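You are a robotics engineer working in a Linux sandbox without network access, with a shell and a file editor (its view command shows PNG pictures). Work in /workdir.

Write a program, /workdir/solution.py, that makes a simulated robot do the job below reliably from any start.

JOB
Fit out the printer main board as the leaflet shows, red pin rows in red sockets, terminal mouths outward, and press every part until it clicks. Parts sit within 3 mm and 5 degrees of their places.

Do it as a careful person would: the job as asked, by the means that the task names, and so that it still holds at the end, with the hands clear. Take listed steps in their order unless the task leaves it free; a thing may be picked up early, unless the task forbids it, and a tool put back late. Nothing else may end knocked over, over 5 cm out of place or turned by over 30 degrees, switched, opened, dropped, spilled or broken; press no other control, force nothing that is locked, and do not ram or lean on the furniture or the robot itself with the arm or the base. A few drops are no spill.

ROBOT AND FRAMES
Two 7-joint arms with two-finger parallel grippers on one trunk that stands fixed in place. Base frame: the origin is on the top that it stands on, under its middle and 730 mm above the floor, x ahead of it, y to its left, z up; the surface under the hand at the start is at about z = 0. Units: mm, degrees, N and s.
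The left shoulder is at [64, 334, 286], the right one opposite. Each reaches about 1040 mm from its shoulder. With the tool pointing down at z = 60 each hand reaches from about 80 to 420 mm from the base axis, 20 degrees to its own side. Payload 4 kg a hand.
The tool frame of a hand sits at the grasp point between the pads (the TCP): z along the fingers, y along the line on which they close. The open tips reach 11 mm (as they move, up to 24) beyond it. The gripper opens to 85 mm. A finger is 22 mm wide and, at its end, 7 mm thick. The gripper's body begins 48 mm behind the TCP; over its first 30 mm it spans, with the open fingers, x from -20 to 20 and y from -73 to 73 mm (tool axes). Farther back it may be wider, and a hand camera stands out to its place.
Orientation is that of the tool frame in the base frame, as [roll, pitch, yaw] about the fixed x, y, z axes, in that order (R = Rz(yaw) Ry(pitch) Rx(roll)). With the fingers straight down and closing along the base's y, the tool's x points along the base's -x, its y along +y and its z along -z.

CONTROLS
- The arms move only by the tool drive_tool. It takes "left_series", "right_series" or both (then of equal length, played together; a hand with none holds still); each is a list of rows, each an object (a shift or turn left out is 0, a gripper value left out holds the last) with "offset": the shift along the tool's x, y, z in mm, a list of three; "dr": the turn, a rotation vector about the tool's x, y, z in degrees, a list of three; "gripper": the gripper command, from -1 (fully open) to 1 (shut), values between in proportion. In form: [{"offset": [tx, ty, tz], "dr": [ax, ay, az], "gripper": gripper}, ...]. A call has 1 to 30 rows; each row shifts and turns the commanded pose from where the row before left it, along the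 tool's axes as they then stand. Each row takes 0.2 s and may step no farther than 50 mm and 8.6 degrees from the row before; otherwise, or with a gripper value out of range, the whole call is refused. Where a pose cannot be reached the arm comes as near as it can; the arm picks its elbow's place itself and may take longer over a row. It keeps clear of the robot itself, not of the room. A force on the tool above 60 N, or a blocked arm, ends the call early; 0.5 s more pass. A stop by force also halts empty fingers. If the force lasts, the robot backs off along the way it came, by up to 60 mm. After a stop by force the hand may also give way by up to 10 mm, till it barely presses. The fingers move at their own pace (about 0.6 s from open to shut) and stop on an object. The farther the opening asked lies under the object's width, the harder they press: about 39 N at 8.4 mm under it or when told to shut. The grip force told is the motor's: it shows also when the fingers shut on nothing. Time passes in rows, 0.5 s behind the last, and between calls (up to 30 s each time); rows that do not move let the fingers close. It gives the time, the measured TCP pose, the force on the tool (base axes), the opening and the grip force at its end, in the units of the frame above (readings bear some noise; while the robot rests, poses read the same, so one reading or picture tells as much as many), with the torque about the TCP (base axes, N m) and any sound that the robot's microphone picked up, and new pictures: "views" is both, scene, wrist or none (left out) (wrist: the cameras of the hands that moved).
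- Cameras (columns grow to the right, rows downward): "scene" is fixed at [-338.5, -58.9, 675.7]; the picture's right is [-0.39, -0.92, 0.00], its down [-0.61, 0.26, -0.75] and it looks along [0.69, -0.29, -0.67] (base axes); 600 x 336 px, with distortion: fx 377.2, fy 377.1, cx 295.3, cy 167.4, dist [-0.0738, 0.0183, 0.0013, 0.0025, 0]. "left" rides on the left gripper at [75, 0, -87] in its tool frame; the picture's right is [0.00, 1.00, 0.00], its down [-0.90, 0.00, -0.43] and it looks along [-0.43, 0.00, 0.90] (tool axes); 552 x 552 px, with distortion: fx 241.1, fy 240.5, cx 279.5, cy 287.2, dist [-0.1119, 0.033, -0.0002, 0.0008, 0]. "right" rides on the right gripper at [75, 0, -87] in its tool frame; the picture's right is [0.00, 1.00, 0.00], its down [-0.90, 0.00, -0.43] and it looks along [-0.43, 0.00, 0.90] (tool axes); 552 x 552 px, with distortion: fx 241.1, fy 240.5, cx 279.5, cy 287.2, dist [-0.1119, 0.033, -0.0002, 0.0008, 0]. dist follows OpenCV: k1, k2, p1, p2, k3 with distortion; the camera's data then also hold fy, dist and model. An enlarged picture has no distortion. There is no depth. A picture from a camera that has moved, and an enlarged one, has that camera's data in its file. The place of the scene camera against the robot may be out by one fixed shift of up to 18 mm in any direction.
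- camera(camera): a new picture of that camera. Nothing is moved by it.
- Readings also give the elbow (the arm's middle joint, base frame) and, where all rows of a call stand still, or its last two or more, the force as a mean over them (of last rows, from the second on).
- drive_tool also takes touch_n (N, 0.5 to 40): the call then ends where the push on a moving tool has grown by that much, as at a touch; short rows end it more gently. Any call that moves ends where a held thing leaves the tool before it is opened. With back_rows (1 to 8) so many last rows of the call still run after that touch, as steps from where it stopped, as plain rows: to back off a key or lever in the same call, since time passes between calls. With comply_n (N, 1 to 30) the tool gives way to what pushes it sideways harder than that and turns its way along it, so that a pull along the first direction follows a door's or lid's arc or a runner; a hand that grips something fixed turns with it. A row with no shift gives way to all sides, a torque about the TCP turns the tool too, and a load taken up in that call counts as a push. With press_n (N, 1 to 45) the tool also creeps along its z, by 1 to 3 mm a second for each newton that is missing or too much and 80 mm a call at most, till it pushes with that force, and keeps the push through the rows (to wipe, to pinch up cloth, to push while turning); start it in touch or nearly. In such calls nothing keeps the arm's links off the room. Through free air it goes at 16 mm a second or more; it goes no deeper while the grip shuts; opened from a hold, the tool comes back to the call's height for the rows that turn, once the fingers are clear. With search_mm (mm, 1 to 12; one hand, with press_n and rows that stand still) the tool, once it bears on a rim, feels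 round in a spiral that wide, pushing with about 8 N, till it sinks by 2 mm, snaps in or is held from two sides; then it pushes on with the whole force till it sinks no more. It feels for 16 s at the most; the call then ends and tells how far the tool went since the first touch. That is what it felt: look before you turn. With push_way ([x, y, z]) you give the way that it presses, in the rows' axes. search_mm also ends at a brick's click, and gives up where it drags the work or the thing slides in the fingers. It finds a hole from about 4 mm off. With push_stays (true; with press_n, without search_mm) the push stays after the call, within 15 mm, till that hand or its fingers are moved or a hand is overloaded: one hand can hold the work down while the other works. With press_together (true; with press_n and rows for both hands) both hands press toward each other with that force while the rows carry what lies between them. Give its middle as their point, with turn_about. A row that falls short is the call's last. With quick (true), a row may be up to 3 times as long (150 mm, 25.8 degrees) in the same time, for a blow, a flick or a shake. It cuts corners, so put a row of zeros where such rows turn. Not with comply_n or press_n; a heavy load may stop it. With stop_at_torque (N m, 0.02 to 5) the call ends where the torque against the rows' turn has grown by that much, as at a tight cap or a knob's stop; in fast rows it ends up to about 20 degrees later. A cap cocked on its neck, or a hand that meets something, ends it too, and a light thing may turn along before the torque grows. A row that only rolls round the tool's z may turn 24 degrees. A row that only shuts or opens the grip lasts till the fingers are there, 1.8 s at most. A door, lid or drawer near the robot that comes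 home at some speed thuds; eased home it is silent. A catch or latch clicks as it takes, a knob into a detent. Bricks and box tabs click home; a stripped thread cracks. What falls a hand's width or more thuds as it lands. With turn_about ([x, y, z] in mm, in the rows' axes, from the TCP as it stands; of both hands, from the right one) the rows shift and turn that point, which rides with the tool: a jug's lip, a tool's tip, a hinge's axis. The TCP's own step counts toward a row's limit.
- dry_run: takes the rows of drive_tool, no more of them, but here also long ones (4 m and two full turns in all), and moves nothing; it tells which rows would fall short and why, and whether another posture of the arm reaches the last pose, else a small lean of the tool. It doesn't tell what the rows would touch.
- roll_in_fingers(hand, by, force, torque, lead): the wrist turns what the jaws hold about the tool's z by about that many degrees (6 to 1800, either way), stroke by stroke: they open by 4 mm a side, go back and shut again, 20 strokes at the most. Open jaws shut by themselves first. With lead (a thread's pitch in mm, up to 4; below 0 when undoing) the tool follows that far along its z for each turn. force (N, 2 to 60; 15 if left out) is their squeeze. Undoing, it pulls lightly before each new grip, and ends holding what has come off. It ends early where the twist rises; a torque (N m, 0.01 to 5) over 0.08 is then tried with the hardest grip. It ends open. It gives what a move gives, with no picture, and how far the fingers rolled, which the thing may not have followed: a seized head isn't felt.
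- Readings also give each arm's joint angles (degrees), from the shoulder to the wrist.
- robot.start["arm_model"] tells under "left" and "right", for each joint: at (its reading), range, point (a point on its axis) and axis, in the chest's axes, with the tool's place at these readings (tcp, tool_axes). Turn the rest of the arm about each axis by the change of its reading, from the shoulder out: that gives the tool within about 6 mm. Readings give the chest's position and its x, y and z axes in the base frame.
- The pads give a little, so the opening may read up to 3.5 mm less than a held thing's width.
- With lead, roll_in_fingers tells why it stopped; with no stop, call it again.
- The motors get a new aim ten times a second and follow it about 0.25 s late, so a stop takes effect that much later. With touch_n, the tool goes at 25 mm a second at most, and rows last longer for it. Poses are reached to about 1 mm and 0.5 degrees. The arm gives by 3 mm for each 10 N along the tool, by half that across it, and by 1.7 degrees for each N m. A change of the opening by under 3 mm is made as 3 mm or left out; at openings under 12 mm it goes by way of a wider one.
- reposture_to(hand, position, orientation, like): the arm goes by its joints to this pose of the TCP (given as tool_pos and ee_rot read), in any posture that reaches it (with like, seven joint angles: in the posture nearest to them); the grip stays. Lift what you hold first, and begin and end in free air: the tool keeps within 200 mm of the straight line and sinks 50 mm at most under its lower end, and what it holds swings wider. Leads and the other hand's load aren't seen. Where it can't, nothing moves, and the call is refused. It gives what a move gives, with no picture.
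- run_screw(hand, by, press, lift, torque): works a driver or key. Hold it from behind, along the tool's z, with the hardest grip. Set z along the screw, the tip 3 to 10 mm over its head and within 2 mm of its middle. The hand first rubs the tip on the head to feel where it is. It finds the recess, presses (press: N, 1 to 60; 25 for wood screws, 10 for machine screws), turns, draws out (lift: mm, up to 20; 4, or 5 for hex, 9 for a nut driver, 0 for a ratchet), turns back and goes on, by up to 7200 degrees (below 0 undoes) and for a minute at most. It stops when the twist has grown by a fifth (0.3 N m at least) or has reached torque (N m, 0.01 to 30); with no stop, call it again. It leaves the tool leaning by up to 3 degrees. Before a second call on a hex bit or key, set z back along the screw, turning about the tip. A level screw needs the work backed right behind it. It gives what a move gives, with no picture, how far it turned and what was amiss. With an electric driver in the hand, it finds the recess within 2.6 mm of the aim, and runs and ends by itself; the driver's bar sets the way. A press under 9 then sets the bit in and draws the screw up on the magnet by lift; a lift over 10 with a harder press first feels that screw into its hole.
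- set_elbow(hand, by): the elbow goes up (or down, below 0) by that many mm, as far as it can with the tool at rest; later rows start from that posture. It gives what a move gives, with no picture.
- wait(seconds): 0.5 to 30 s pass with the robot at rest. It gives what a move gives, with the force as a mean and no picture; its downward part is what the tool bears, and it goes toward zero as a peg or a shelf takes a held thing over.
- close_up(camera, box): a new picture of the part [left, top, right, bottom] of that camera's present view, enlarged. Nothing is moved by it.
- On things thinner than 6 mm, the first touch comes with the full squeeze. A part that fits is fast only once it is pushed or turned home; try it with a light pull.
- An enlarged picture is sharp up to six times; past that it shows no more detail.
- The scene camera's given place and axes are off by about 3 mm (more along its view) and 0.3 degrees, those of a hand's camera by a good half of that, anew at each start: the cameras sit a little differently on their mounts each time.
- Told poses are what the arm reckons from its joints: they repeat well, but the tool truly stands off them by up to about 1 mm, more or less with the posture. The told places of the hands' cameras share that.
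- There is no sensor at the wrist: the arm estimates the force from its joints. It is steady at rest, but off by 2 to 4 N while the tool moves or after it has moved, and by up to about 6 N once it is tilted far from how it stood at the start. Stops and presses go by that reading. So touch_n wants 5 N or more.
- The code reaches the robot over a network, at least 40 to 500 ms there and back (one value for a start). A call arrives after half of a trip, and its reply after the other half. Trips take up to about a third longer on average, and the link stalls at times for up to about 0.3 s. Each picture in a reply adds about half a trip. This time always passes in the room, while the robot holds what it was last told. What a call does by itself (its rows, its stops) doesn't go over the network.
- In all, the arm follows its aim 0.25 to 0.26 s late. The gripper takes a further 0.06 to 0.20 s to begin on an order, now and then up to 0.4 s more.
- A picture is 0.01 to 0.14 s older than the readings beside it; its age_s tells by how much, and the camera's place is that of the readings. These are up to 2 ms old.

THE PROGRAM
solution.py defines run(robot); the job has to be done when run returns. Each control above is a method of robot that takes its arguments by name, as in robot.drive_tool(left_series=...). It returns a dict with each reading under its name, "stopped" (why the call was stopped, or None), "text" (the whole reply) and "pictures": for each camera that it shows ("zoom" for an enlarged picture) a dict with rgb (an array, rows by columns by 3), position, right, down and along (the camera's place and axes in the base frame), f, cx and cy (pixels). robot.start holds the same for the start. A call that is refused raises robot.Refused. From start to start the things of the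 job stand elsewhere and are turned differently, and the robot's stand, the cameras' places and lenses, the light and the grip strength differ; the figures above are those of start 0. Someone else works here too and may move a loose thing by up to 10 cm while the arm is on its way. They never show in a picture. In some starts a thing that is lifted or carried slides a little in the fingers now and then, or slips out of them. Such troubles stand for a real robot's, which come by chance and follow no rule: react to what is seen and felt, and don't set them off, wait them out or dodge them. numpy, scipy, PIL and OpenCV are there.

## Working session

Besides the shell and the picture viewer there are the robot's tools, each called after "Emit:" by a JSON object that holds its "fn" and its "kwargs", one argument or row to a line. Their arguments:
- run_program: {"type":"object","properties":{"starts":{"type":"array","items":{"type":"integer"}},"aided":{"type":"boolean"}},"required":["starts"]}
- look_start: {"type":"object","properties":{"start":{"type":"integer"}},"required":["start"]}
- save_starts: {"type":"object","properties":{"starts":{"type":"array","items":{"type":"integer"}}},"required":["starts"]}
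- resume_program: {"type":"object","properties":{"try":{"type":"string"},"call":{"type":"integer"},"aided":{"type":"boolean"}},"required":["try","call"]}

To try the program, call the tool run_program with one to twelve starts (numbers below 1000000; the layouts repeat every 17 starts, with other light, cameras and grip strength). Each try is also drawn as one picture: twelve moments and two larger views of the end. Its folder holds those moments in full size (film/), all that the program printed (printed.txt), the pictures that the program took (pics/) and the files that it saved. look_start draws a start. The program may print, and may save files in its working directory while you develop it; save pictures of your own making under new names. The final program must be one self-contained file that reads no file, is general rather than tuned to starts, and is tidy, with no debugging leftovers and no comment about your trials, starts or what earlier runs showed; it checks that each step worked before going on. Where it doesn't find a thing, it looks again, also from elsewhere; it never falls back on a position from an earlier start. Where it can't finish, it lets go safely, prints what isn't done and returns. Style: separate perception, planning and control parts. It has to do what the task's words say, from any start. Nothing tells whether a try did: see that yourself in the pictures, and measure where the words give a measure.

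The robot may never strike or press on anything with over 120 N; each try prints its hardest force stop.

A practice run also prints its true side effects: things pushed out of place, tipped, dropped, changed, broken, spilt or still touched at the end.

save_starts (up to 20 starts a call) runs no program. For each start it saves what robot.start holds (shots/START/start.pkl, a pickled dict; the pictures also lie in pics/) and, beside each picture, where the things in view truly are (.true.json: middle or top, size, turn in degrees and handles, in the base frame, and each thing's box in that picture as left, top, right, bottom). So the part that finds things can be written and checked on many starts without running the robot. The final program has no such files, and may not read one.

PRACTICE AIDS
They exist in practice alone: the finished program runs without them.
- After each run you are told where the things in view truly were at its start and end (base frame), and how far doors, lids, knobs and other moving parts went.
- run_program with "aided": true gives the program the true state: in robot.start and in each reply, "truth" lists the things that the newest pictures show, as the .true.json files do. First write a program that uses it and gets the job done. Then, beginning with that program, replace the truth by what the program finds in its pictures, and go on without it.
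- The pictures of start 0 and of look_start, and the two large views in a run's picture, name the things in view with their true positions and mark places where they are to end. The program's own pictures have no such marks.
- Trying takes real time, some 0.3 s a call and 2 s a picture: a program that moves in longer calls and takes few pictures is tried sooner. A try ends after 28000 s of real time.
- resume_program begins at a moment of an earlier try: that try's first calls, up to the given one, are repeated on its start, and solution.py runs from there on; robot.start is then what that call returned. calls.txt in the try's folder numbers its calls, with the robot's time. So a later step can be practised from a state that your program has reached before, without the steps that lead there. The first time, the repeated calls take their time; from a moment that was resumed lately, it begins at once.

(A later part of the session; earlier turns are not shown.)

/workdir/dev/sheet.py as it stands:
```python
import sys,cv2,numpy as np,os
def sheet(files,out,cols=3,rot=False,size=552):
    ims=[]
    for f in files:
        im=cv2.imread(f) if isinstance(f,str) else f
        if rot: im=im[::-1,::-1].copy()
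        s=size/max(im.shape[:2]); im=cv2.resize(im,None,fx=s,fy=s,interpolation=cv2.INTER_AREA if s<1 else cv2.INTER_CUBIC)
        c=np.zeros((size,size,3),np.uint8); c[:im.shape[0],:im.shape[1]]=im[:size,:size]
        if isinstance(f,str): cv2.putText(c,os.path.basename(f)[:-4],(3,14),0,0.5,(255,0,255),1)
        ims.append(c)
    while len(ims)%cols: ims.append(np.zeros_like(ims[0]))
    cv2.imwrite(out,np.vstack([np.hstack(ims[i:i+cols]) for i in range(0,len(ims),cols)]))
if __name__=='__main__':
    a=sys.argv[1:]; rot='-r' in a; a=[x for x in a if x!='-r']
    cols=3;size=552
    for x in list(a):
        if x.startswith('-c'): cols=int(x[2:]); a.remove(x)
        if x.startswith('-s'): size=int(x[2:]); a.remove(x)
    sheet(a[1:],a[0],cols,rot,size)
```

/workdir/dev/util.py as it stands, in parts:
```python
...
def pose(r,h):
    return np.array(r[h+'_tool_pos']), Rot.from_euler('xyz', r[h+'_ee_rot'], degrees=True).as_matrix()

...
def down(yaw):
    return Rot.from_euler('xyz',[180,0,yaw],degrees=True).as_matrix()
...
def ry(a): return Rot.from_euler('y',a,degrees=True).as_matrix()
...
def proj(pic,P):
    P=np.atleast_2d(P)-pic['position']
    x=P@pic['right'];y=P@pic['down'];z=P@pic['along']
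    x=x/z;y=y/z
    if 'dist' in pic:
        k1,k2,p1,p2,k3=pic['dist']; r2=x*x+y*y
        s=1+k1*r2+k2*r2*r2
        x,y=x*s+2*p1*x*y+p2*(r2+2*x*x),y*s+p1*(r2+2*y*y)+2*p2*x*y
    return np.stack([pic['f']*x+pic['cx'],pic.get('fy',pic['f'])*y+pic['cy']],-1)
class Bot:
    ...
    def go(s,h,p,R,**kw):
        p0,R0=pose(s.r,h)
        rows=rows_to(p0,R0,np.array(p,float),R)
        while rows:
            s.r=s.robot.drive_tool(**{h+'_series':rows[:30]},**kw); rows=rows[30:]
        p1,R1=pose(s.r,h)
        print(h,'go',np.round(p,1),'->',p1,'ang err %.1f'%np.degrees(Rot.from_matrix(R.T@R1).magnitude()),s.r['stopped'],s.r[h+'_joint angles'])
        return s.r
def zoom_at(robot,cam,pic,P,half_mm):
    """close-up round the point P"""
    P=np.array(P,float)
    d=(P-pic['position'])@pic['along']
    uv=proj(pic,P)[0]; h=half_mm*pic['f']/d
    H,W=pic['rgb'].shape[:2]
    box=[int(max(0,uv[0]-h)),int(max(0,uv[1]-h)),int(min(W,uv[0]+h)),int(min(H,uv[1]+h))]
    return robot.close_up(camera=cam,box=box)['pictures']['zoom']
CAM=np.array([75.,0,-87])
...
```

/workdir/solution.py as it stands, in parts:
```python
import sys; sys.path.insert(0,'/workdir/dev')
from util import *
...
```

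Emit:
{"fn": "run_program", "kwargs": {
  "starts": [0,6,7,11,13,16],
  "aided": true
}}

```text
start 0: the program ran to its end; ended at 15 s after 11 calls; force stops 0; side effects: none; picture: runs/005_start0/film.png
truly, at the start (base frame, mm): printer main board middle [263.0, -249.0, 39.0], turned -45.0 degrees; stepper driver middle [228.0, -79.0, 19.0], turned -162.0 degrees; stepper driver middle [211.0, -18.0, 7.0], turned -24.0 degrees; stepper driver middle [209.0, -110.0, 23.0], turned -45.0 degrees; stepper driver middle [35.0, -202.0, 11.0], turned 105.0 degrees; stepper driver middle [169.0, 15.0, 11.0], turned 43.0 degrees; radio module middle [105.0, -28.0, 19.0], turned -9.0 degrees; board fuse middle [205.0, -341.0, 14.0], turned -173.0 degrees; board fuse middle [327.0, -176.0, 14.0], turned 143.0 degrees; terminal block middle [303.0, -386.0, 19.0], turned 43.0 degrees; terminal block middle [339.0, -335.0, 19.0], turned -79.0 degrees; fan bridge middle [81.0, -180.0, 26.0], turned -45.0 degrees; driver fan middle [227.0, -397.0, 15.0], turned -52.0 degrees; main board leaflet middle [470.0, -93.0, 133.0], turned -50.0 degrees; small work board middle [247.0, -247.0, 11.0], turned -45.0 degrees
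truly, at the end (base frame, mm): printer main board middle [263.0, -249.0, 39.0], turned -45.0 degrees; stepper driver middle [228.0, -79.0, 19.0], turned -162.0 degrees; stepper driver middle [211.0, -18.0, 7.0], turned -24.0 degrees; stepper driver middle [209.0, -110.0, 23.0], turned -45.0 degrees; stepper driver middle [35.0, -202.0, 11.0], turned 105.0 degrees; stepper driver middle [169.0, 15.0, 11.0], turned 43.0 degrees; radio module middle [105.0, -28.0, 19.0], turned -9.0 degrees; board fuse middle [205.0, -341.0, 14.0], turned -173.0 degrees; board fuse middle [327.0, -176.0, 14.0], turned 143.0 degrees; terminal block middle [303.0, -386.0, 19.0], turned 43.0 degrees; terminal block middle [339.0, -335.0, 19.0], turned -79.0 degrees; fan bridge middle [81.0, -180.0, 26.0], turned -45.0 degrees; driver fan middle [227.0, -397.0, 15.0], turned -52.0 degrees; small work board middle [247.0, -247.0, 11.0], turned -45.0 degrees; main board leaflet middle [470.0, -93.0, 133.0], turned -50.0 degrees
left go [453.9 -75.7 380. ] -> [453.8 -75.6 379.5] ang err 0.0 None [45.9, 38.1, 0.4, 38.7, -0.2, 103.3, 134.3]
left go [420 200 380] -> [388.9 125.2 386.4] ang err 4.7 stopped in row 7 (left hand): the arm was blocked; the commanded pose is now the measured one [26.0, 9.7, -2.5, 81.4, -4.2, 88.6, 152.5]
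right go [ 378.3 -572.4  360. ] -> [ 378.  -572.5  360.3] ang err 0.1 None [-20.9, 11.8, 21.3, 83.9, -4.3, 84.9, -137.9]
right go [ 400 -300  360] -> [ 399.1 -300.6  359.6] ang err 0.1 None [71.5, 6.4, 75.3, 94.5, -6.1, 83.8, -175.6]
right go [ 330 -220  340] -> [ 330.2 -219.9  341. ] ang err 0.3 None [136.7, 28.2, 164.7, 128.6, -42.5, 69.9, -98.9]
right go [ 283. -249.  250.] -> [ 282.6 -248.3  249.7] ang err 0.6 None [113.3, 24.4, 122.3, 124.6, -22.0, 70.9, -141.0]
right go [ 288. -239.  140.] -> [ 287.8 -239.1  140. ] ang err 0.2 None [87.9, 26.2, 89.2, 137.2, -36.2, 48.8, -133.0]

start 6: the program ran to its end; ended at 18 s after 11 calls; force stops 0; side effects: none; picture: runs/005_start6/film.png
truly, at the start (base frame, mm): printer main board middle [263.0, -249.0, 39.0], turned -45.0 degrees; stepper driver middle [139.0, -290.0, 19.0], turned 81.0 degrees; stepper driver middle [176.0, -67.0, 19.0], turned -75.0 degrees; stepper driver middle [143.0, -147.0, 19.0], turned -57.0 degrees; stepper driver middle [276.0, -131.0, 19.0], turned 54.0 degrees; radio module middle [183.0, -120.0, 19.0], turned -59.0 degrees; board fuse middle [399.0, -353.0, 14.0], turned -160.0 degrees; board fuse middle [343.0, -171.0, 2.0], turned 116.0 degrees; terminal block middle [262.0, -426.0, 14.0], turned 100.0 degrees; terminal block middle [230.0, -356.0, 19.0], turned -29.0 degrees; fan bridge middle [81.0, -180.0, 26.0], turned -45.0 degrees; driver fan middle [357.0, -326.0, 19.0], turned 63.0 degrees; main board leaflet middle [445.0, -79.0, 133.0], turned -49.0 degrees; small work board middle [247.0, -247.0, 11.0], turned -45.0 degrees
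truly, at the end (base frame, mm): printer main board middle [263.0, -249.0, 39.0], turned -45.0 degrees; stepper driver middle [139.0, -290.0, 19.0], turned 81.0 degrees; stepper driver middle [176.0, -67.0, 19.0], turned -75.0 degrees; stepper driver middle [143.0, -147.0, 19.0], turned -57.0 degrees; stepper driver middle [276.0, -131.0, 19.0], turned 54.0 degrees; radio module middle [183.0, -120.0, 19.0], turned -59.0 degrees; board fuse middle [399.0, -353.0, 14.0], turned -160.0 degrees; board fuse middle [343.0, -171.0, 2.0], turned 116.0 degrees; terminal block middle [262.0, -426.0, 14.0], turned 100.0 degrees; terminal block middle [230.0, -356.0, 19.0], turned -29.0 degrees; fan bridge middle [81.0, -180.0, 26.0], turned -45.0 degrees; driver fan middle [357.0, -326.0, 19.0], turned 63.0 degrees; small work board middle [247.0, -247.0, 11.0], turned -45.0 degrees; main board leaflet middle [445.0, -79.0, 133.0], turned -49.0 degrees
left go [534.9 -95.  380. ] -> [535.1 -95.1 343.6] ang err 0.1 None [41.8, 58.4, 2.0, 3.8, -1.9, 117.7, 138.5]
left go [420 200 380] -> [393.6 133.3 365. ] ang err 8.4 stopped in row 8 (left hand): the arm was blocked (hand on something outside); the commanded pose is now the measured one [26.2, 11.5, -0.9, 83.1, -4.1, 87.3, 160.2]
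right go [ 416.7 -469.2  360. ] -> [ 416.  -469.7  360.3] ang err 0.1 None [19.0, 11.6, 50.9, 87.5, -8.9, 85.1, -147.8]
right go [ 400 -300  360] -> [ 400.5 -300.3  359.6] ang err 0.2 None [69.6, 6.6, 73.4, 94.2, -6.2, 83.9, -175.7]
right go [ 330 -220  340] -> [ 329.4 -219.6  340.6] ang err 0.3 None [137.0, 27.9, 165.0, 128.7, -42.6, 70.1, -98.8]
right go [ 283. -249.  250.] -> [ 282.7 -248.9  250.6] ang err 0.3 None [114.1, 24.4, 122.7, 124.5, -21.6, 70.7, -141.8]
right go [ 288. -239.  140.] -> [ 287.7 -239.5  139.4] ang err 0.3 None [88.1, 26.7, 89.5, 137.3, -36.4, 48.9, -132.8]

start 7: the program ran to its end; ended at 15 s after 11 calls; force stops 0; side effects: none; picture: runs/005_start7/film.png
truly, at the start (base frame, mm): printer main board middle [272.0, -236.0, 39.0], turned -45.0 degrees; stepper driver middle [148.0, -138.0, 19.0], turned 54.0 degrees; stepper driver middle [93.0, -251.0, 9.0], turned -32.0 degrees; stepper driver middle [131.0, 21.0, 11.0], turned -96.0 degrees; stepper driver middle [179.0, -56.0, 19.0], turned -156.0 degrees; radio module middle [241.0, -94.0, 19.0], turned -147.0 degrees; board fuse middle [341.0, -185.0, 14.0], turned -78.0 degrees; board fuse middle [375.0, -346.0, 14.0], turned 115.0 degrees; terminal block middle [165.0, -365.0, 7.0], turned -85.0 degrees; terminal block middle [206.0, -412.0, 7.0], turned 28.0 degrees; fan bridge middle [90.0, -168.0, 26.0], turned -45.0 degrees; driver fan middle [244.0, -354.0, 19.0], turned -25.0 degrees; main board leaflet middle [435.0, -53.0, 133.0], turned -38.0 degrees; small work board middle [256.0, -234.0, 11.0], turned -45.0 degrees
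truly, at the end (base frame, mm): printer main board middle [272.0, -236.0, 39.0], turned -45.0 degrees; stepper driver middle [148.0, -138.0, 19.0], turned 54.0 degrees; stepper driver middle [93.0, -251.0, 9.0], turned -32.0 degrees; stepper driver middle [131.0, 21.0, 11.0], turned -96.0 degrees; stepper driver middle [179.0, -56.0, 19.0], turned -156.0 degrees; radio module middle [241.0, -94.0, 19.0], turned -147.0 degrees; board fuse middle [341.0, -185.0, 14.0], turned -78.0 degrees; board fuse middle [375.0, -346.0, 14.0], turned 115.0 degrees; terminal block middle [165.0, -365.0, 7.0], turned -85.0 degrees; terminal block middle [206.0, -412.0, 7.0], turned 28.0 degrees; fan bridge middle [90.0, -168.0, 26.0], turned -45.0 degrees; driver fan middle [244.0, -354.0, 19.0], turned -25.0 degrees; small work board middle [256.0, -234.0, 11.0], turned -45.0 degrees; main board leaflet middle [435.0, -53.0, 133.0], turned -38.0 degrees
left go [537.6 -75.9 380. ] -> [537.3 -75.4 360.5] ang err 0.1 None [40.2, 56.3, 0.6, 5.1, -0.7, 118.6, 139.8]
left go [420 200 380] -> [394.7 119.8 380.1] ang err 3.0 stopped in row 7 (left hand): the arm was blocked; the commanded pose is now the measured one [25.6, 11.0, -5.2, 80.8, -2.0, 87.8, 150.3]
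right go [ 385.1 -494.7  360. ] -> [ 384.2 -495.3  360. ] ang err 0.1 None [4.0, 7.1, 36.2, 90.2, -4.2, 83.9, -147.5]
right go [ 400 -300  360] -> [ 400.4 -300.   360.6] ang err 0.1 None [70.0, 6.6, 73.8, 94.1, -6.3, 84.0, -175.6]
right go [ 330 -220  340] -> [ 330.2 -219.3  340.4] ang err 0.3 None [137.7, 28.0, 165.0, 128.7, -42.4, 69.4, -99.8]
right go [ 292. -236.  250.] -> [ 291.8 -236.2  250.3] ang err 0.2 None [113.3, 23.5, 118.5, 123.1, -21.9, 69.9, -144.9]
right go [ 297. -226.  140.] -> [ 296.7 -225.9  139.2] ang err 0.5 None [86.7, 27.1, 85.4, 135.0, -36.6, 49.4, -135.7]

start 11: the program ran to its end; ended at 13 s after 11 calls; force stops 0; side effects: none; picture: runs/005_start11/film.png
truly, at the start (base frame, mm): printer main board middle [279.0, -194.0, 39.0], turned 133.0 degrees; stepper driver middle [144.0, 36.0, 9.0], turned 67.0 degrees; stepper driver middle [137.0, -27.0, 19.0], turned -58.0 degrees; stepper driver middle [184.0, -115.0, 19.0], turned 0.0 degrees; stepper driver middle [124.0, -134.0, 19.0], turned -46.0 degrees; stepper driver middle [175.0, -44.0, 19.0], turned -124.0 degrees; radio module middle [165.0, -279.0, 19.0], turned 30.0 degrees; board fuse middle [204.0, -256.0, 14.0], turned 31.0 degrees; board fuse middle [207.0, -382.0, 2.0], turned -158.0 degrees; terminal block middle [226.0, -337.0, 19.0], turned -75.0 degrees; terminal block middle [332.0, -293.0, 19.0], turned 30.0 degrees; fan bridge middle [81.0, -180.0, 26.0], turned -45.0 degrees; driver fan middle [233.0, -439.0, 7.0], turned -176.0 degrees; main board leaflet middle [457.0, -101.0, 133.0], turned -45.0 degrees; small work board middle [248.0, -247.0, 11.0], turned -45.0 degrees
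truly, at the end (base frame, mm): printer main board middle [279.0, -194.0, 39.0], turned 133.0 degrees; stepper driver middle [144.0, 36.0, 9.0], turned 67.0 degrees; stepper driver middle [137.0, -27.0, 19.0], turned -58.0 degrees; stepper driver middle [184.0, -115.0, 19.0], turned 0.0 degrees; stepper driver middle [124.0, -134.0, 19.0], turned -46.0 degrees; stepper driver middle [175.0, -44.0, 19.0], turned -124.0 degrees; radio module middle [165.0, -279.0, 19.0], turned 30.0 degrees; board fuse middle [204.0, -256.0, 14.0], turned 31.0 degrees; board fuse middle [207.0, -382.0, 2.0], turned -158.0 degrees; terminal block middle [226.0, -337.0, 19.0], turned -75.0 degrees; terminal block middle [332.0, -293.0, 19.0], turned 30.0 degrees; fan bridge middle [81.0, -180.0, 26.0], turned -45.0 degrees; driver fan middle [233.0, -439.0, 7.0], turned -176.0 degrees; small work board middle [248.0, -247.0, 11.0], turned -45.0 degrees; main board leaflet middle [457.0, -101.0, 133.0], turned -45.0 degrees
left go [459.4 -17.2 380. ] -> [459.7 -17.  379.6] ang err 0.0 None [25.1, 35.3, -37.5, 49.8, 20.9, 100.2, 126.7]
left go [420 200 380] -> [381.9 130.6 386.7] ang err 4.4 stopped in row 5 (left hand): the arm was blocked; the commanded pose is now the measured one [-4.4, 13.3, -42.6, 80.5, 4.8, 90.0, 143.8]
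right go [ 398.6 -448.9  360. ] -> [ 399.1 -448.8  359.7] ang err 0.1 None [36.1, 9.7, 66.7, 91.6, -9.0, 84.5, -148.8]
right go [ 400 -300  360] -> [ 399.8 -299.8  360.7] ang err 0.1 None [71.4, 6.9, 75.8, 94.2, -6.7, 84.1, -175.1]
right go [ 330 -220  340] -> [ 329.8 -220.5  340.6] ang err 0.5 None [137.0, 28.1, 165.3, 128.9, -42.7, 69.9, -98.8]
right go [ 299. -194.  250.] -> [ 298.3 -194.   249.9] ang err 0.6 None [108.3, 29.3, 111.0, 119.6, -28.0, 74.2, -145.8]
right go [ 304. -184.  140.] -> [ 304.4 -183.7  140.2] ang err 0.4 None [91.1, 34.4, 87.2, 130.8, -42.6, 56.2, -137.4]

start 13: the program ran to its end; ended at 13 s after 11 calls; force stops 0; side effects: none; picture: runs/005_start13/film.png
truly, at the start (base frame, mm): printer main board middle [234.0, -451.0, 33.0], turned -41.0 degrees; stepper driver middle [165.0, 12.0, 11.0], turned 44.0 degrees; stepper driver middle [303.0, -151.0, 19.0], turned 64.0 degrees; stepper driver middle [178.0, -263.0, 19.0], turned -67.0 degrees; stepper driver middle [60.0, -223.0, 11.0], turned 98.0 degrees; radio module middle [215.0, -92.0, 19.0], turned -78.0 degrees; board fuse middle [250.0, -308.0, 14.0], turned -102.0 degrees; board fuse middle [320.0, -243.0, 14.0], turned -39.0 degrees; terminal block middle [368.0, -256.0, 19.0], turned 2.0 degrees; terminal block middle [165.0, -344.0, 7.0], turned -177.0 degrees; fan bridge middle [85.0, -176.0, 26.0], turned -45.0 degrees; driver fan middle [293.0, -370.0, 19.0], turned -145.0 degrees; main board leaflet middle [422.0, -82.0, 133.0], turned -46.0 degrees; small work board middle [251.0, -244.0, 11.0], turned -45.0 degrees
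truly, at the end (base frame, mm): printer main board middle [234.0, -451.0, 33.0], turned -41.0 degrees; stepper driver middle [165.0, 12.0, 11.0], turned 44.0 degrees; stepper driver middle [303.0, -151.0, 19.0], turned 64.0 degrees; stepper driver middle [178.0, -263.0, 19.0], turned -67.0 degrees; stepper driver middle [60.0, -223.0, 11.0], turned 98.0 degrees; radio module middle [215.0, -92.0, 19.0], turned -78.0 degrees; board fuse middle [250.0, -308.0, 14.0], turned -102.0 degrees; board fuse middle [320.0, -243.0, 14.0], turned -39.0 degrees; terminal block middle [368.0, -256.0, 19.0], turned 2.0 degrees; terminal block middle [165.0, -344.0, 7.0], turned -177.0 degrees; fan bridge middle [85.0, -176.0, 26.0], turned -45.0 degrees; driver fan middle [293.0, -370.0, 19.0], turned -145.0 degrees; small work board middle [251.0, -244.0, 11.0], turned -45.0 degrees; main board leaflet middle [422.0, -82.0, 133.0], turned -46.0 degrees
left go [453.4 -76.5 380. ] -> [453.1 -76.6 379.3] ang err 0.0 None [45.9, 38.0, 0.4, 38.8, -0.2, 103.2, 134.3]
left go [420 200 380] -> [388.8 123.7 386. ] ang err 4.7 stopped in row 7 (left hand): the arm was blocked (hand on something outside); the commanded pose is now the measured one [26.2, 10.1, -2.6, 80.9, -4.0, 89.0, 152.4]
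right go [ 451.8 -465.5  360. ] -> [ 451.4 -466.1  360. ] ang err 0.1 None [17.4, 17.0, 51.2, 82.1, -13.2, 86.9, -146.8]
right go [ 400 -300  360] -> [ 400.2 -300.1  360.3] ang err 0.1 None [71.3, 6.9, 75.6, 94.2, -6.6, 84.1, -175.2]
right go [ 330 -220  340] -> [ 329.7 -219.6  340.9] ang err 0.4 None [136.8, 28.2, 164.6, 128.5, -42.4, 70.1, -99.6]
right go [ 254. -451.  250.] -> [ 255.7 -452.   249.1] ang err 0.6 None [105.1, 9.4, 148.8, 124.9, -5.8, 63.7, -113.1]
right go [ 259. -441.  140.] -> [ 259.3 -440.8  139.4] ang err 0.1 None [111.7, -6.7, 143.3, 139.3, 7.0, 35.5, -134.0]

start 16: the program ran to its end; ended at 14 s after 11 calls; force stops 0; side effects: none; picture: runs/005_start16/film.png
truly, at the start (base frame, mm): printer main board middle [203.0, -421.0, 33.0], turned 134.0 degrees; stepper driver middle [178.0, -31.0, 19.0], turned -152.0 degrees; stepper driver middle [105.0, -57.0, 19.0], turned -8.0 degrees; stepper driver middle [142.0, -74.0, 19.0], turned -147.0 degrees; stepper driver middle [252.0, -126.0, 19.0], turned -34.0 degrees; stepper driver middle [139.0, 45.0, 9.0], turned 112.0 degrees; radio module middle [207.0, -177.0, 19.0], turned -122.0 degrees; board fuse middle [372.0, -324.0, 14.0], turned -54.0 degrees; board fuse middle [334.0, -239.0, 14.0], turned 125.0 degrees; terminal block middle [228.0, -281.0, 19.0], turned 39.0 degrees; terminal block middle [469.0, -299.0, 12.0], turned 32.0 degrees; fan bridge middle [81.0, -180.0, 26.0], turned -45.0 degrees; driver fan middle [302.0, -366.0, 19.0], turned -107.0 degrees; main board leaflet middle [443.0, -95.0, 133.0], turned -45.0 degrees
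truly, at the end (base frame, mm): printer main board middle [203.0, -421.0, 33.0], turned 134.0 degrees; stepper driver middle [178.0, -31.0, 19.0], turned -152.0 degrees; stepper driver middle [105.0, -57.0, 19.0], turned -8.0 degrees; stepper driver middle [142.0, -74.0, 19.0], turned -147.0 degrees; stepper driver middle [252.0, -126.0, 19.0], turned -34.0 degrees; stepper driver middle [139.0, 45.0, 9.0], turned 112.0 degrees; radio module middle [207.0, -177.0, 19.0], turned -122.0 degrees; board fuse middle [372.0, -324.0, 14.0], turned -54.0 degrees; board fuse middle [334.0, -239.0, 14.0], turned 125.0 degrees; terminal block middle [228.0, -281.0, 19.0], turned 39.0 degrees; terminal block middle [469.0, -299.0, 12.0], turned 32.0 degrees; fan bridge middle [81.0, -180.0, 26.0], turned -45.0 degrees; driver fan middle [302.0, -366.0, 19.0], turned -107.0 degrees; small work board middle [248.0, -247.0, 11.0], turned -45.0 degrees; main board leaflet middle [443.0, -95.0, 133.0], turned -45.0 degrees
left go [459.  -26.4 380. ] -> [459.  -26.5 379.8] ang err 0.0 None [40.0, 32.2, -3.7, 49.2, 2.0, 98.5, 137.2]
left go [420 200 380] -> [389.4 123.4 386.1] ang err 4.4 stopped in row 6 (left hand): the arm was blocked; the commanded pose is now the measured one [23.5, 10.1, -6.3, 81.0, -3.2, 88.5, 151.5]
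right go [ 398.6 -556.3  360. ] -> [ 398.2 -556.   360.6] ang err 0.1 None [-14.2, 13.0, 25.9, 82.8, -5.7, 85.3, -140.0]
right go [ 400 -300  360] -> [ 400.1 -300.5  360.1] ang err 0.1 None [70.6, 6.5, 74.6, 94.3, -6.3, 83.9, -175.4]
right go [ 330 -220  340] -> [ 329.6 -219.9  340.2] ang err 0.3 None [136.0, 28.4, 164.6, 128.8, -42.9, 70.3, -98.6]
right go [ 223. -421.  250.] -> [ 223.6 -421.7  250.6] ang err 0.6 None [109.7, 16.8, 155.7, 129.4, -7.5, 66.4, -109.5]
right go [ 228. -411.  140.] -> [ 228.3 -411.5  139.8] ang err 0.3 None [108.0, 0.2, 140.5, 145.1, 0.0, 35.4, -127.5]
```

```bash
cd /workdir; python3 dev/sheet.py v/a.png -r $(for s in 0 6 7 11 13 16; do ls runs/005_start$s/pics/*zoom.png | tail -1; done);  python3 dev/sheet.py v/b.png -r $(for s in 0 6 7 11 13 16; do ls runs/005_start$s/pics/*zoom.png | head -1; done)
```

```text
(no output)
```

View /workdir/v/a.png

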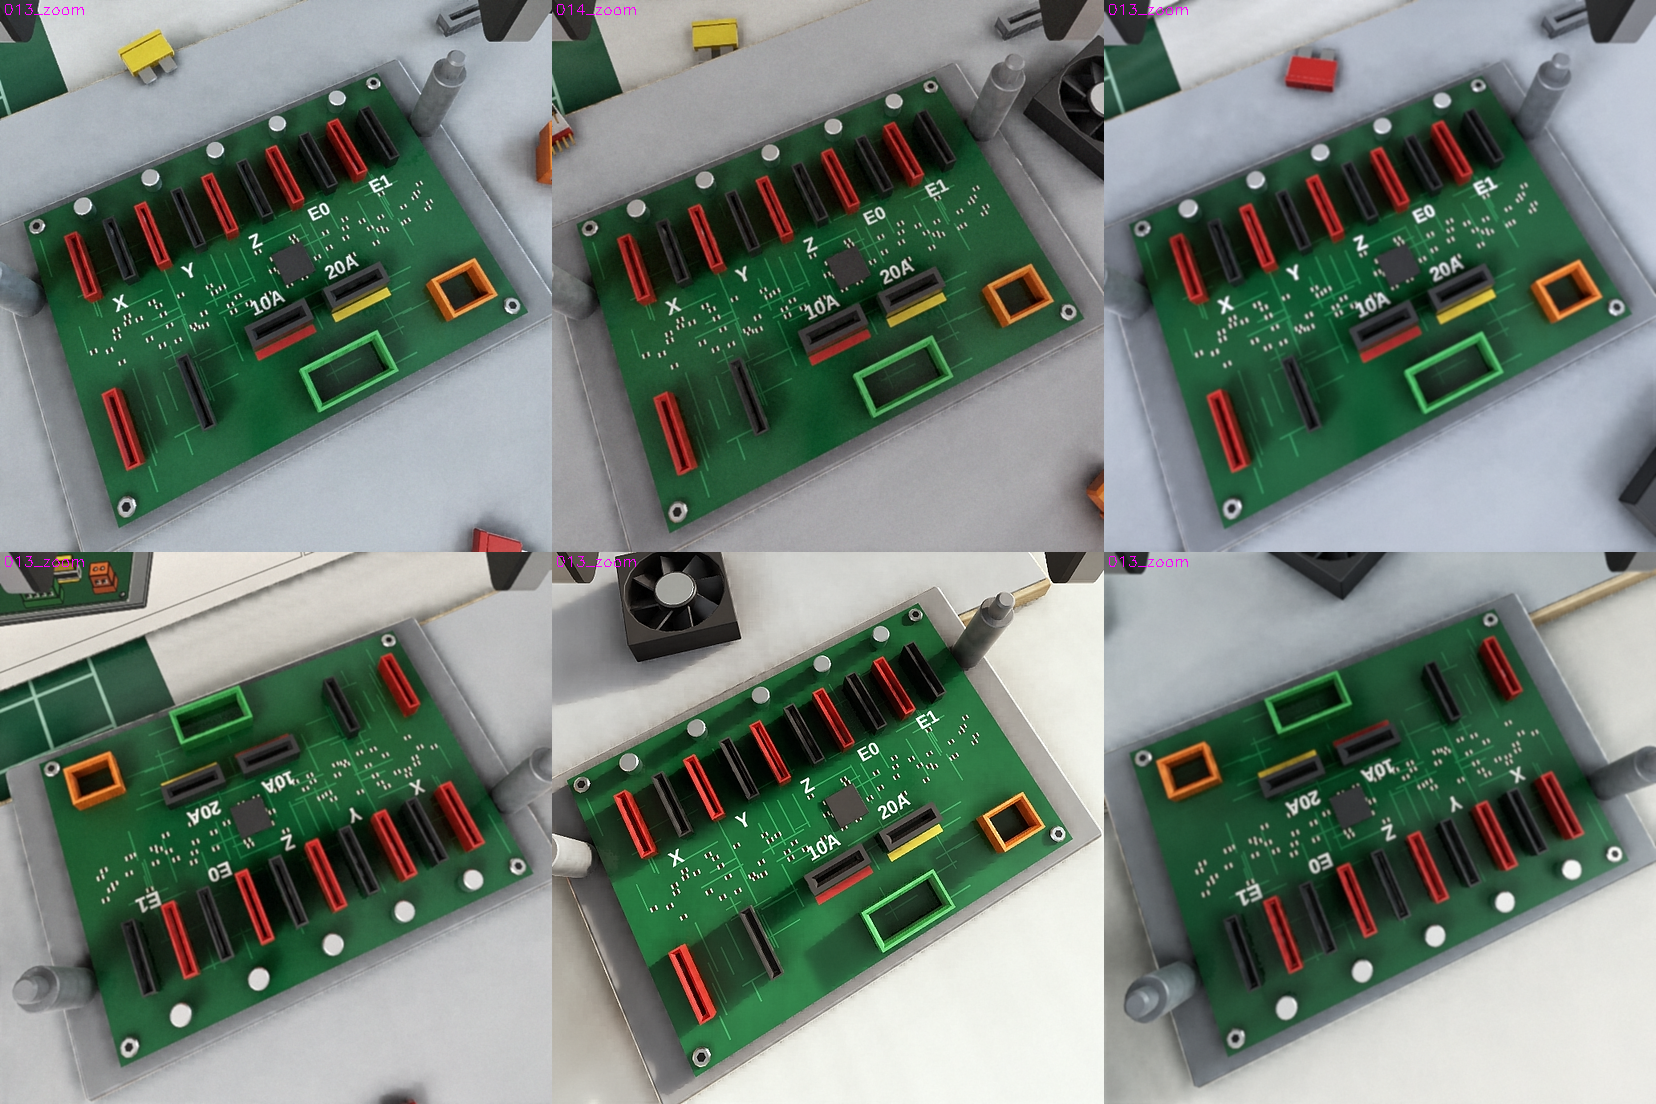

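View /workdir/v/b.png

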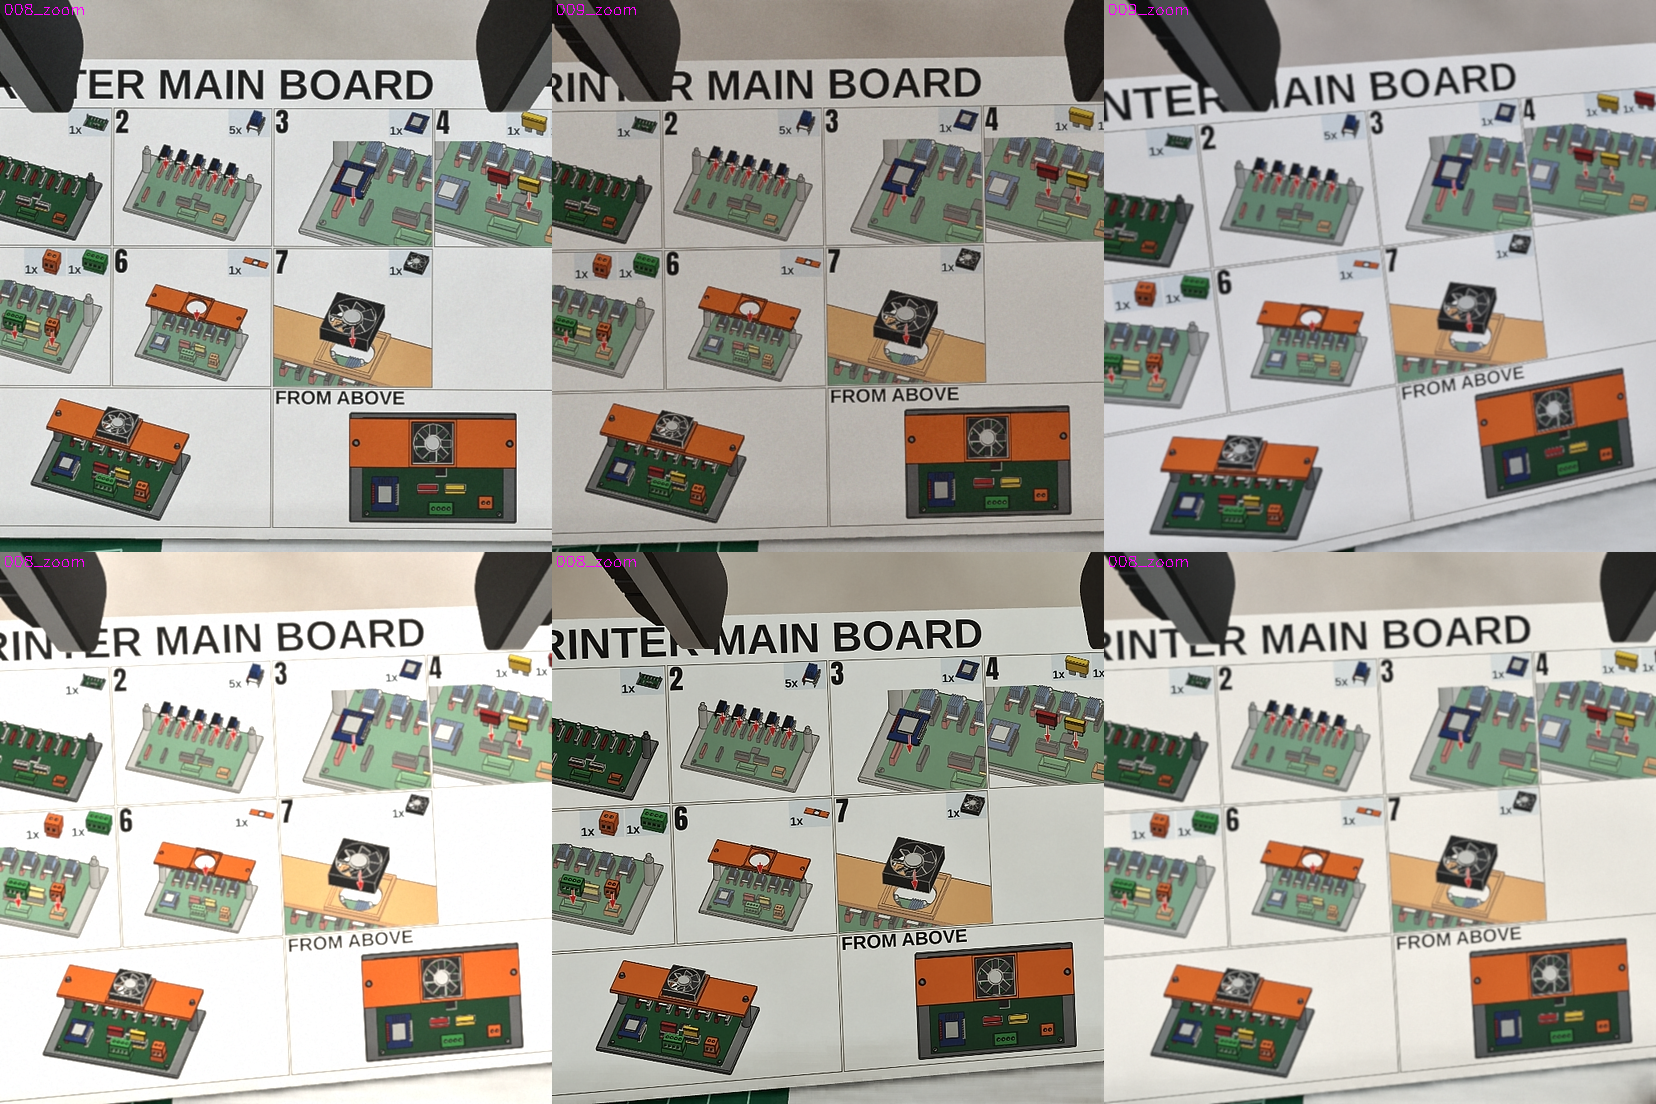

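```bash
cd /workdir; cat > /tmp/t3.py <<'E'
import sys; sys.path.insert(0,'/workdir/dev')
from util import *
import json
for s in (6,7,13):
    for c in ('scene','left','right'):
        T=json.load(open(f'shots/{s}/pics/000_{c}.true.json'))['things']
        print(s,c,[t['centre'] for t in T if t['name']=='stepper driver'])
def ortho(pic,z=0,x0=-200,x1=900,y0=-800,y1=600,res=2):
    xs=np.arange(x1,x0,-res);ys=np.arange(y1,y0,-res)
    X,Y=np.meshgrid(xs,ys,indexing='ij')
    P=np.stack([X.ravel(),Y.ravel(),np.full(X.size,z)],-1).astype(float)
    uv=proj(pic,P).reshape(*X.shape,2).astype(np.float32)
    Q=P-pic['position']; d=Q@pic['along']; bad=((d<=0)|(np.hypot(Q@pic['right'],Q@pic['down'])>1.7*d)).reshape(X.shape)
    uv[bad]=-10
    im=cv2.remap(pic['rgb'][:,:,::-1].copy(),uv[...,0],uv[...,1],cv2.INTER_LINEAR)
    for x in range(x0,x1,100):
        r=int((x1-x)/res); cv2.line(im,(0,r),(im.shape[1],r),(255,0,255),1); cv2.putText(im,str(x),(0,r-2),0,0.4,(0,0,255),1)
    for y in range(y0,y1,100):
        r=int((y1-y)/res); cv2.line(im,(r,0),(r,im.shape[0]),(255,0,255),1); cv2.putText(im,str(y),(r+2,12),0,0.4,(0,0,255),1)
    return im
ims=[ortho(pickle.load(open(f'shots/{s}/start.pkl','rb'))['pictures']['scene']) for s in (8,14,11,7)]
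cv2.imwrite('v/a.png',np.vstack([np.hstack(ims[:2]),np.hstack(ims[2:])]))
E
python3 /tmp/t3.py
```

```text
6 scene [[139.0, -290.0, 19.0], [176.0, -67.0, 19.0], [143.0, -147.0, 19.0], [276.0, -131.0, 19.0]]
6 left [[139.0, -290.0, 19.0], [176.0, -67.0, 19.0], [143.0, -147.0, 19.0], [276.0, -131.0, 19.0]]
6 right [[139.0, -290.0, 19.0], [176.0, -67.0, 19.0], [143.0, -147.0, 19.0], [276.0, -131.0, 19.0]]
7 scene [[148.0, -138.0, 19.0], [93.0, -251.0, 9.0], [131.0, 21.0, 11.0], [179.0, -56.0, 19.0]]
7 left [[148.0, -138.0, 19.0], [93.0, -251.0, 9.0], [131.0, 21.0, 11.0], [179.0, -56.0, 19.0]]
7 right [[148.0, -138.0, 19.0], [93.0, -251.0, 9.0], [131.0, 21.0, 11.0], [179.0, -56.0, 19.0]]
13 scene [[165.0, 12.0, 11.0], [303.0, -151.0, 19.0], [178.0, -263.0, 19.0], [60.0, -223.0, 11.0]]
13 left [[165.0, 12.0, 11.0], [303.0, -151.0, 19.0], [178.0, -263.0, 19.0], [60.0, -223.0, 11.0]]
13 right [[165.0, 12.0, 11.0], [303.0, -151.0, 19.0], [178.0, -263.0, 19.0], [60.0, -223.0, 11.0]]
```

View /workdir/v/a.png

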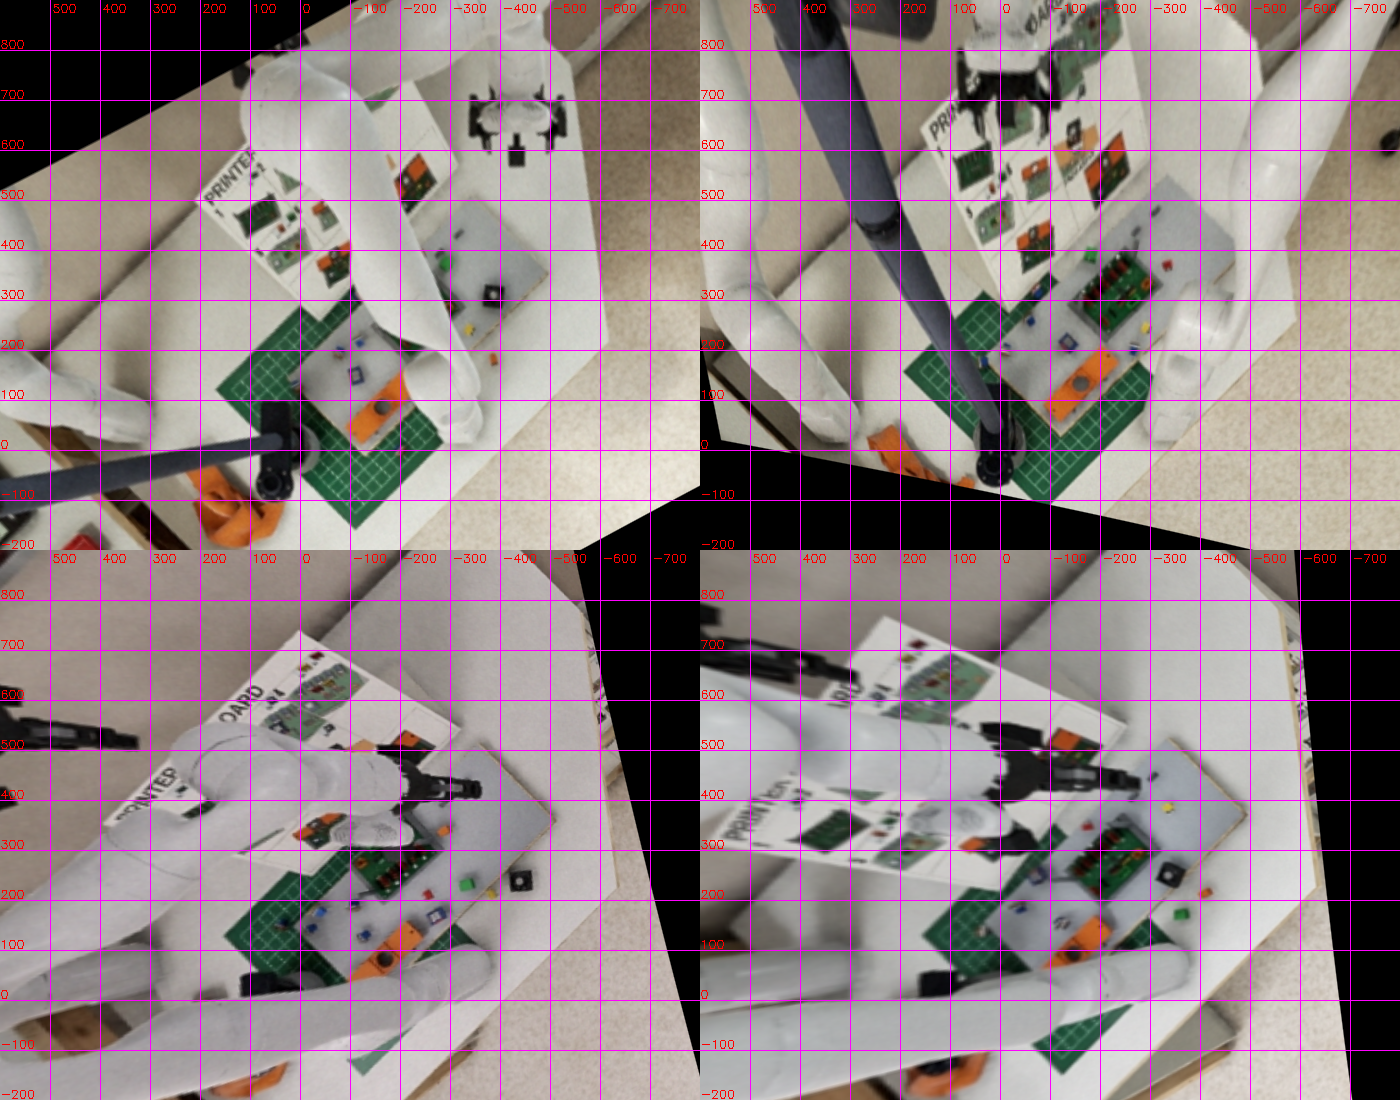

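```bash
cd /workdir; cat >> dev/util.py <<'E'
def aim(P,yaw,tilt,dist,ang=12):
    """tool pose whose camera sees P at distance dist, ang degrees off the tool's z (toward the fingers)"""
    R=down(yaw)@ry(tilt)
    d=np.array([-np.sin(np.radians(ang)),0,np.cos(np.radians(ang))])
    return np.array(P,float)-R@(CAM+dist*d),R
E
cat > solution.py <<'E'
import sys; sys.path.insert(0,'/workdir/dev')
from util import *
def run(robot):
    b=Bot(robot)
    s=robot.start
    p,R=pose(b.r,'right')
    def shot(P,yaw,tilt,dist,half,ang=0):
        p,R=aim(P,yaw,tilt,dist,ang)
        q,_=pose(b.r,'right')
        b.go('right',p,R)
        pic=dict(s['pictures']['right'])
        t,Rt=pose(b.r,'right')
        pic['position']=t+Rt@CAM; pic['right']=Rt@[0,1,0]; pic['down']=Rt@[-.9029,0,-.43]; pic['along']=Rt@[-.43,0,.9029]
        zoom_at(robot,'right',pic,P,half)
    b.go('right',[400,-400,250],down(180))
    # terminals
    for P in ([303,-386,19],[339,-335,19]):
        for yaw,tilt in ((180,0),(180,25),(90,25),(0,25),(90,0),(180,0),(250,25)):
            if (yaw,tilt)==(90,0): b.go('right',*aim(P,yaw,0,170,0)); continue
            shot(P,yaw,tilt,170,20,0 if tilt==0 else 10)
E
cat > solution.py <<'E'
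import sys; sys.path.insert(0,'/workdir/dev')
from util import *
def run(robot):
    b=Bot(robot)
    s=robot.start
    def shot(P,yaw,tilt,dist,half,ang=0):
        p,R=aim(P,yaw,tilt,dist,ang)
        b.go('right',p,R)
        pic=dict(s['pictures']['right'])
        t,Rt=pose(b.r,'right')
        pic['position']=t+Rt@CAM; pic['right']=Rt@[0,1,0]; pic['down']=Rt@[-.9029,0,-.43]; pic['along']=Rt@[-.43,0,.9029]
        zoom_at(robot,'right',pic,P,half)
    b.go('right',[400,-400,250],down(180))
    for P in ([303,-386,19],[339,-335,19]):
        for yaw,tilt,ang in ((180,0,0),(220,-20,20),(130,-20,20),(130,15,-20),(220,15,-20)):
            shot(P,yaw,tilt,175,25,ang)
    b.go('right',[380,-350,150],down(200))
    for P in ([430,-300,17],):
        for yaw,tilt,ang in ((225,0,5),(225,-20,20),(150,-20,20)):
            shot(P,yaw,tilt,175,45,ang)
    b.go('right',[350,-300,150],down(200))
    for P in ([327,-176,14],):
        for yaw,tilt,ang in ((225,-10,5),(250,-20,20),(190,-20,20)):
            shot(P,yaw,tilt,185,22,ang)
    b.go('right',[280,-200,150],down(220))
    for P in ([209,-110,23],[228,-79,19]):
        for yaw,tilt,ang in ((225,0,0),(225,-20,20),(270,-20,20),(315,-20,20)):
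            shot(P,yaw,tilt,175,22,ang)
E
```

```text
(no output)
```

Emit:
{"fn": "run_program", "kwargs": {
  "starts": [0]
}}

```text
start 0: the program ran to its end; ended at 66 s after 52 calls; force stops 0; side effects: none; picture: runs/006_start0/film.png
truly, at the start (base frame, mm): printer main board middle [263.0, -249.0, 39.0], turned -45.0 degrees; stepper driver middle [228.0, -79.0, 19.0], turned -162.0 degrees; stepper driver middle [211.0, -18.0, 7.0], turned -24.0 degrees; stepper driver middle [209.0, -110.0, 23.0], turned -45.0 degrees; stepper driver middle [35.0, -202.0, 11.0], turned 105.0 degrees; stepper driver middle [169.0, 15.0, 11.0], turned 43.0 degrees; radio module middle [105.0, -28.0, 19.0], turned -9.0 degrees; board fuse middle [205.0, -341.0, 14.0], turned -173.0 degrees; board fuse middle [327.0, -176.0, 14.0], turned 143.0 degrees; terminal block middle [303.0, -386.0, 19.0], turned 43.0 degrees; terminal block middle [339.0, -335.0, 19.0], turned -79.0 degrees; fan bridge middle [81.0, -180.0, 26.0], turned -45.0 degrees; driver fan middle [227.0, -397.0, 15.0], turned -52.0 degrees; main board leaflet middle [470.0, -93.0, 133.0], turned -50.0 degrees; small work board middle [247.0, -247.0, 11.0], turned -45.0 degrees
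truly, at the end (base frame, mm): printer main board middle [263.0, -249.0, 39.0], turned -45.0 degrees; stepper driver middle [228.0, -79.0, 19.0], turned -162.0 degrees; stepper driver middle [211.0, -18.0, 7.0], turned -24.0 degrees; stepper driver middle [209.0, -110.0, 23.0], turned -45.0 degrees; stepper driver middle [35.0, -202.0, 11.0], turned 105.0 degrees; stepper driver middle [169.0, 15.0, 11.0], turned 43.0 degrees; radio module middle [105.0, -28.0, 19.0], turned -9.0 degrees; board fuse middle [205.0, -341.0, 14.0], turned -173.0 degrees; board fuse middle [327.0, -176.0, 14.0], turned 143.0 degrees; terminal block middle [303.0, -386.0, 19.0], turned 43.0 degrees; terminal block middle [339.0, -335.0, 19.0], turned -79.0 degrees; fan bridge middle [81.0, -180.0, 26.0], turned -45.0 degrees; driver fan middle [227.0, -397.0, 15.0], turned -52.0 degrees; small work board middle [247.0, -247.0, 11.0], turned -45.0 degrees; main board leaflet middle [470.0, -93.0, 133.0], turned -50.0 degrees; orange cloth middle [-98.0, 137.0, 18.0], its own corners [[-39.0, 229.0, 1.0], [-119.0, 157.0, 1.0], [-95.0, 41.0, 14.0], [-107.0, 206.0, 2.0]], 25% lying open
ght go [ 329.6 -342.9   97. ] -> [ 336.8 -342.8   98.5] ang err 3.2 None [-48.9, 19.8, -34.8, 144.7, -25.3, 9.4, -101.5]
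right go [ 331.1 -325.6   97. ] -> [ 336.9 -342.8   98.4] ang err 86.8 None [-49.3, 19.8, -35.6, 145.2, -26.0, 8.3, -101.4]
right go [ 435.6 -450.1   58.9] -> [ 435.2 -450.5   58.2] ang err 0.4 None [0.8, 45.0, 37.8, 102.9, -35.6, 60.5, -175.1]
right go [ 454.1 -238.4   58.9] -> [ 452.6 -246.9   60.1] ang err 3.8 None [32.5, 43.1, 26.3, 100.2, -13.9, 54.8, -144.7]
right go [ 380 -350  150] -> [ 379.6 -349.8  149.6] ang err 0.6 None [24.9, 16.2, 35.3, 124.2, -13.8, 42.8, -140.3]
right go [ 472.2 -257.8  104.3] -> [ 473.1 -258.   103.1] ang err 0.4 None [26.2, 31.5, 23.6, 108.9, -17.9, 43.5, -127.7]
right go [ 421.3 -308.7   95. ] -> [ 420.8 -309.2   95.5] ang err 0.3 None [-22.2, 23.8, -14.6, 132.9, -40.5, 15.8, -87.0]
right go [ 419.4 -293.9   95. ] -> [ 419.7 -293.2   95.6] ang err 0.4 None [63.5, 33.7, 63.3, 136.1, -61.0, 20.2, -162.4]
right go [ 350 -300  150] -> [ 350.1 -300.6  149.7] ang err 0.4 None [58.4, 19.7, 66.5, 129.0, -25.2, 45.7, -135.3]
right go [ 356.1 -146.9  120. ] -> [ 355.2 -146.1  119.4] ang err 0.2 None [66.3, 21.2, 47.1, 130.9, -39.6, 30.9, -123.5]
right go [ 320.6 -193.6   99.6] -> [ 321.7 -193.3  100.1] ang err 0.3 None [13.2, 17.1, 5.0, 144.0, -66.2, 20.8, -55.7]
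right go [ 308.6 -179.2   99.6] -> [ 320.3 -191.8  100. ] ang err 52.0 None [-15.2, 19.9, -33.0, 144.8, -41.7, 6.0, -91.7]
right go [ 280 -200  150] -> [ 279.6 -200.3  150.6] ang err 0.2 None [49.1, 7.3, 20.8, 133.7, -3.9, 39.3, -165.6]
right go [262. -57. 111.] -> [261.1 -56.3 110.9] ang err 0.2 None [73.4, 22.8, 26.0, 123.4, -16.7, 36.9, -170.8]
right go [ 200.3 -118.7  101. ] -> [221.9 -97.6 105.1] ang err 7.1 None [78.8, 13.1, 25.0, 145.0, -18.2, 10.8, -172.5]
right go [ 209.  -122.3  101. ] -> [222.2 -97.1 105.2] ang err 43.9 None [73.6, 12.7, 19.3, 145.2, -14.2, 10.0, -174.9]
right go [ 217.7 -118.7  101. ] -> [ 217.8 -118.3  101.8] ang err 0.2 None [-16.5, 38.9, -66.5, 134.7, 30.1, 31.4, -115.8]
right go [281. -26. 107.] -> [281.3 -26.3 106.3] ang err 0.2 None [67.9, 26.3, 19.2, 117.1, -13.8, 38.6, -174.6]
right go [219.3 -87.7  97. ] -> [230.4 -76.9 100. ] ang err 3.8 None [79.6, 15.7, 23.9, 144.9, -31.1, 5.5, -161.7]
right go [228.  -91.3  97. ] -> [231.2 -77.5  99.9] ang err 37.8 None [62.6, 15.0, 6.8, 145.1, -10.2, 3.5, -173.8]
right go [236.7 -87.7  97. ] -> [237.3 -87.6  97. ] ang err 0.2 None [-5.9, 35.9, -54.6, 129.8, 17.8, 29.3, -103.5]
```

```bash
cd /workdir; ls runs/006_start0/pics/*zoom.png | wc -l; python3 dev/sheet.py v/a.png -c4 -s450 $(ls runs/006_start0/pics/*zoom.png | head -12);  python3 dev/sheet.py v/b.png -c4 -s450 $(ls runs/006_start0/pics/*zoom.png | tail -12)
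```

```text
24
```

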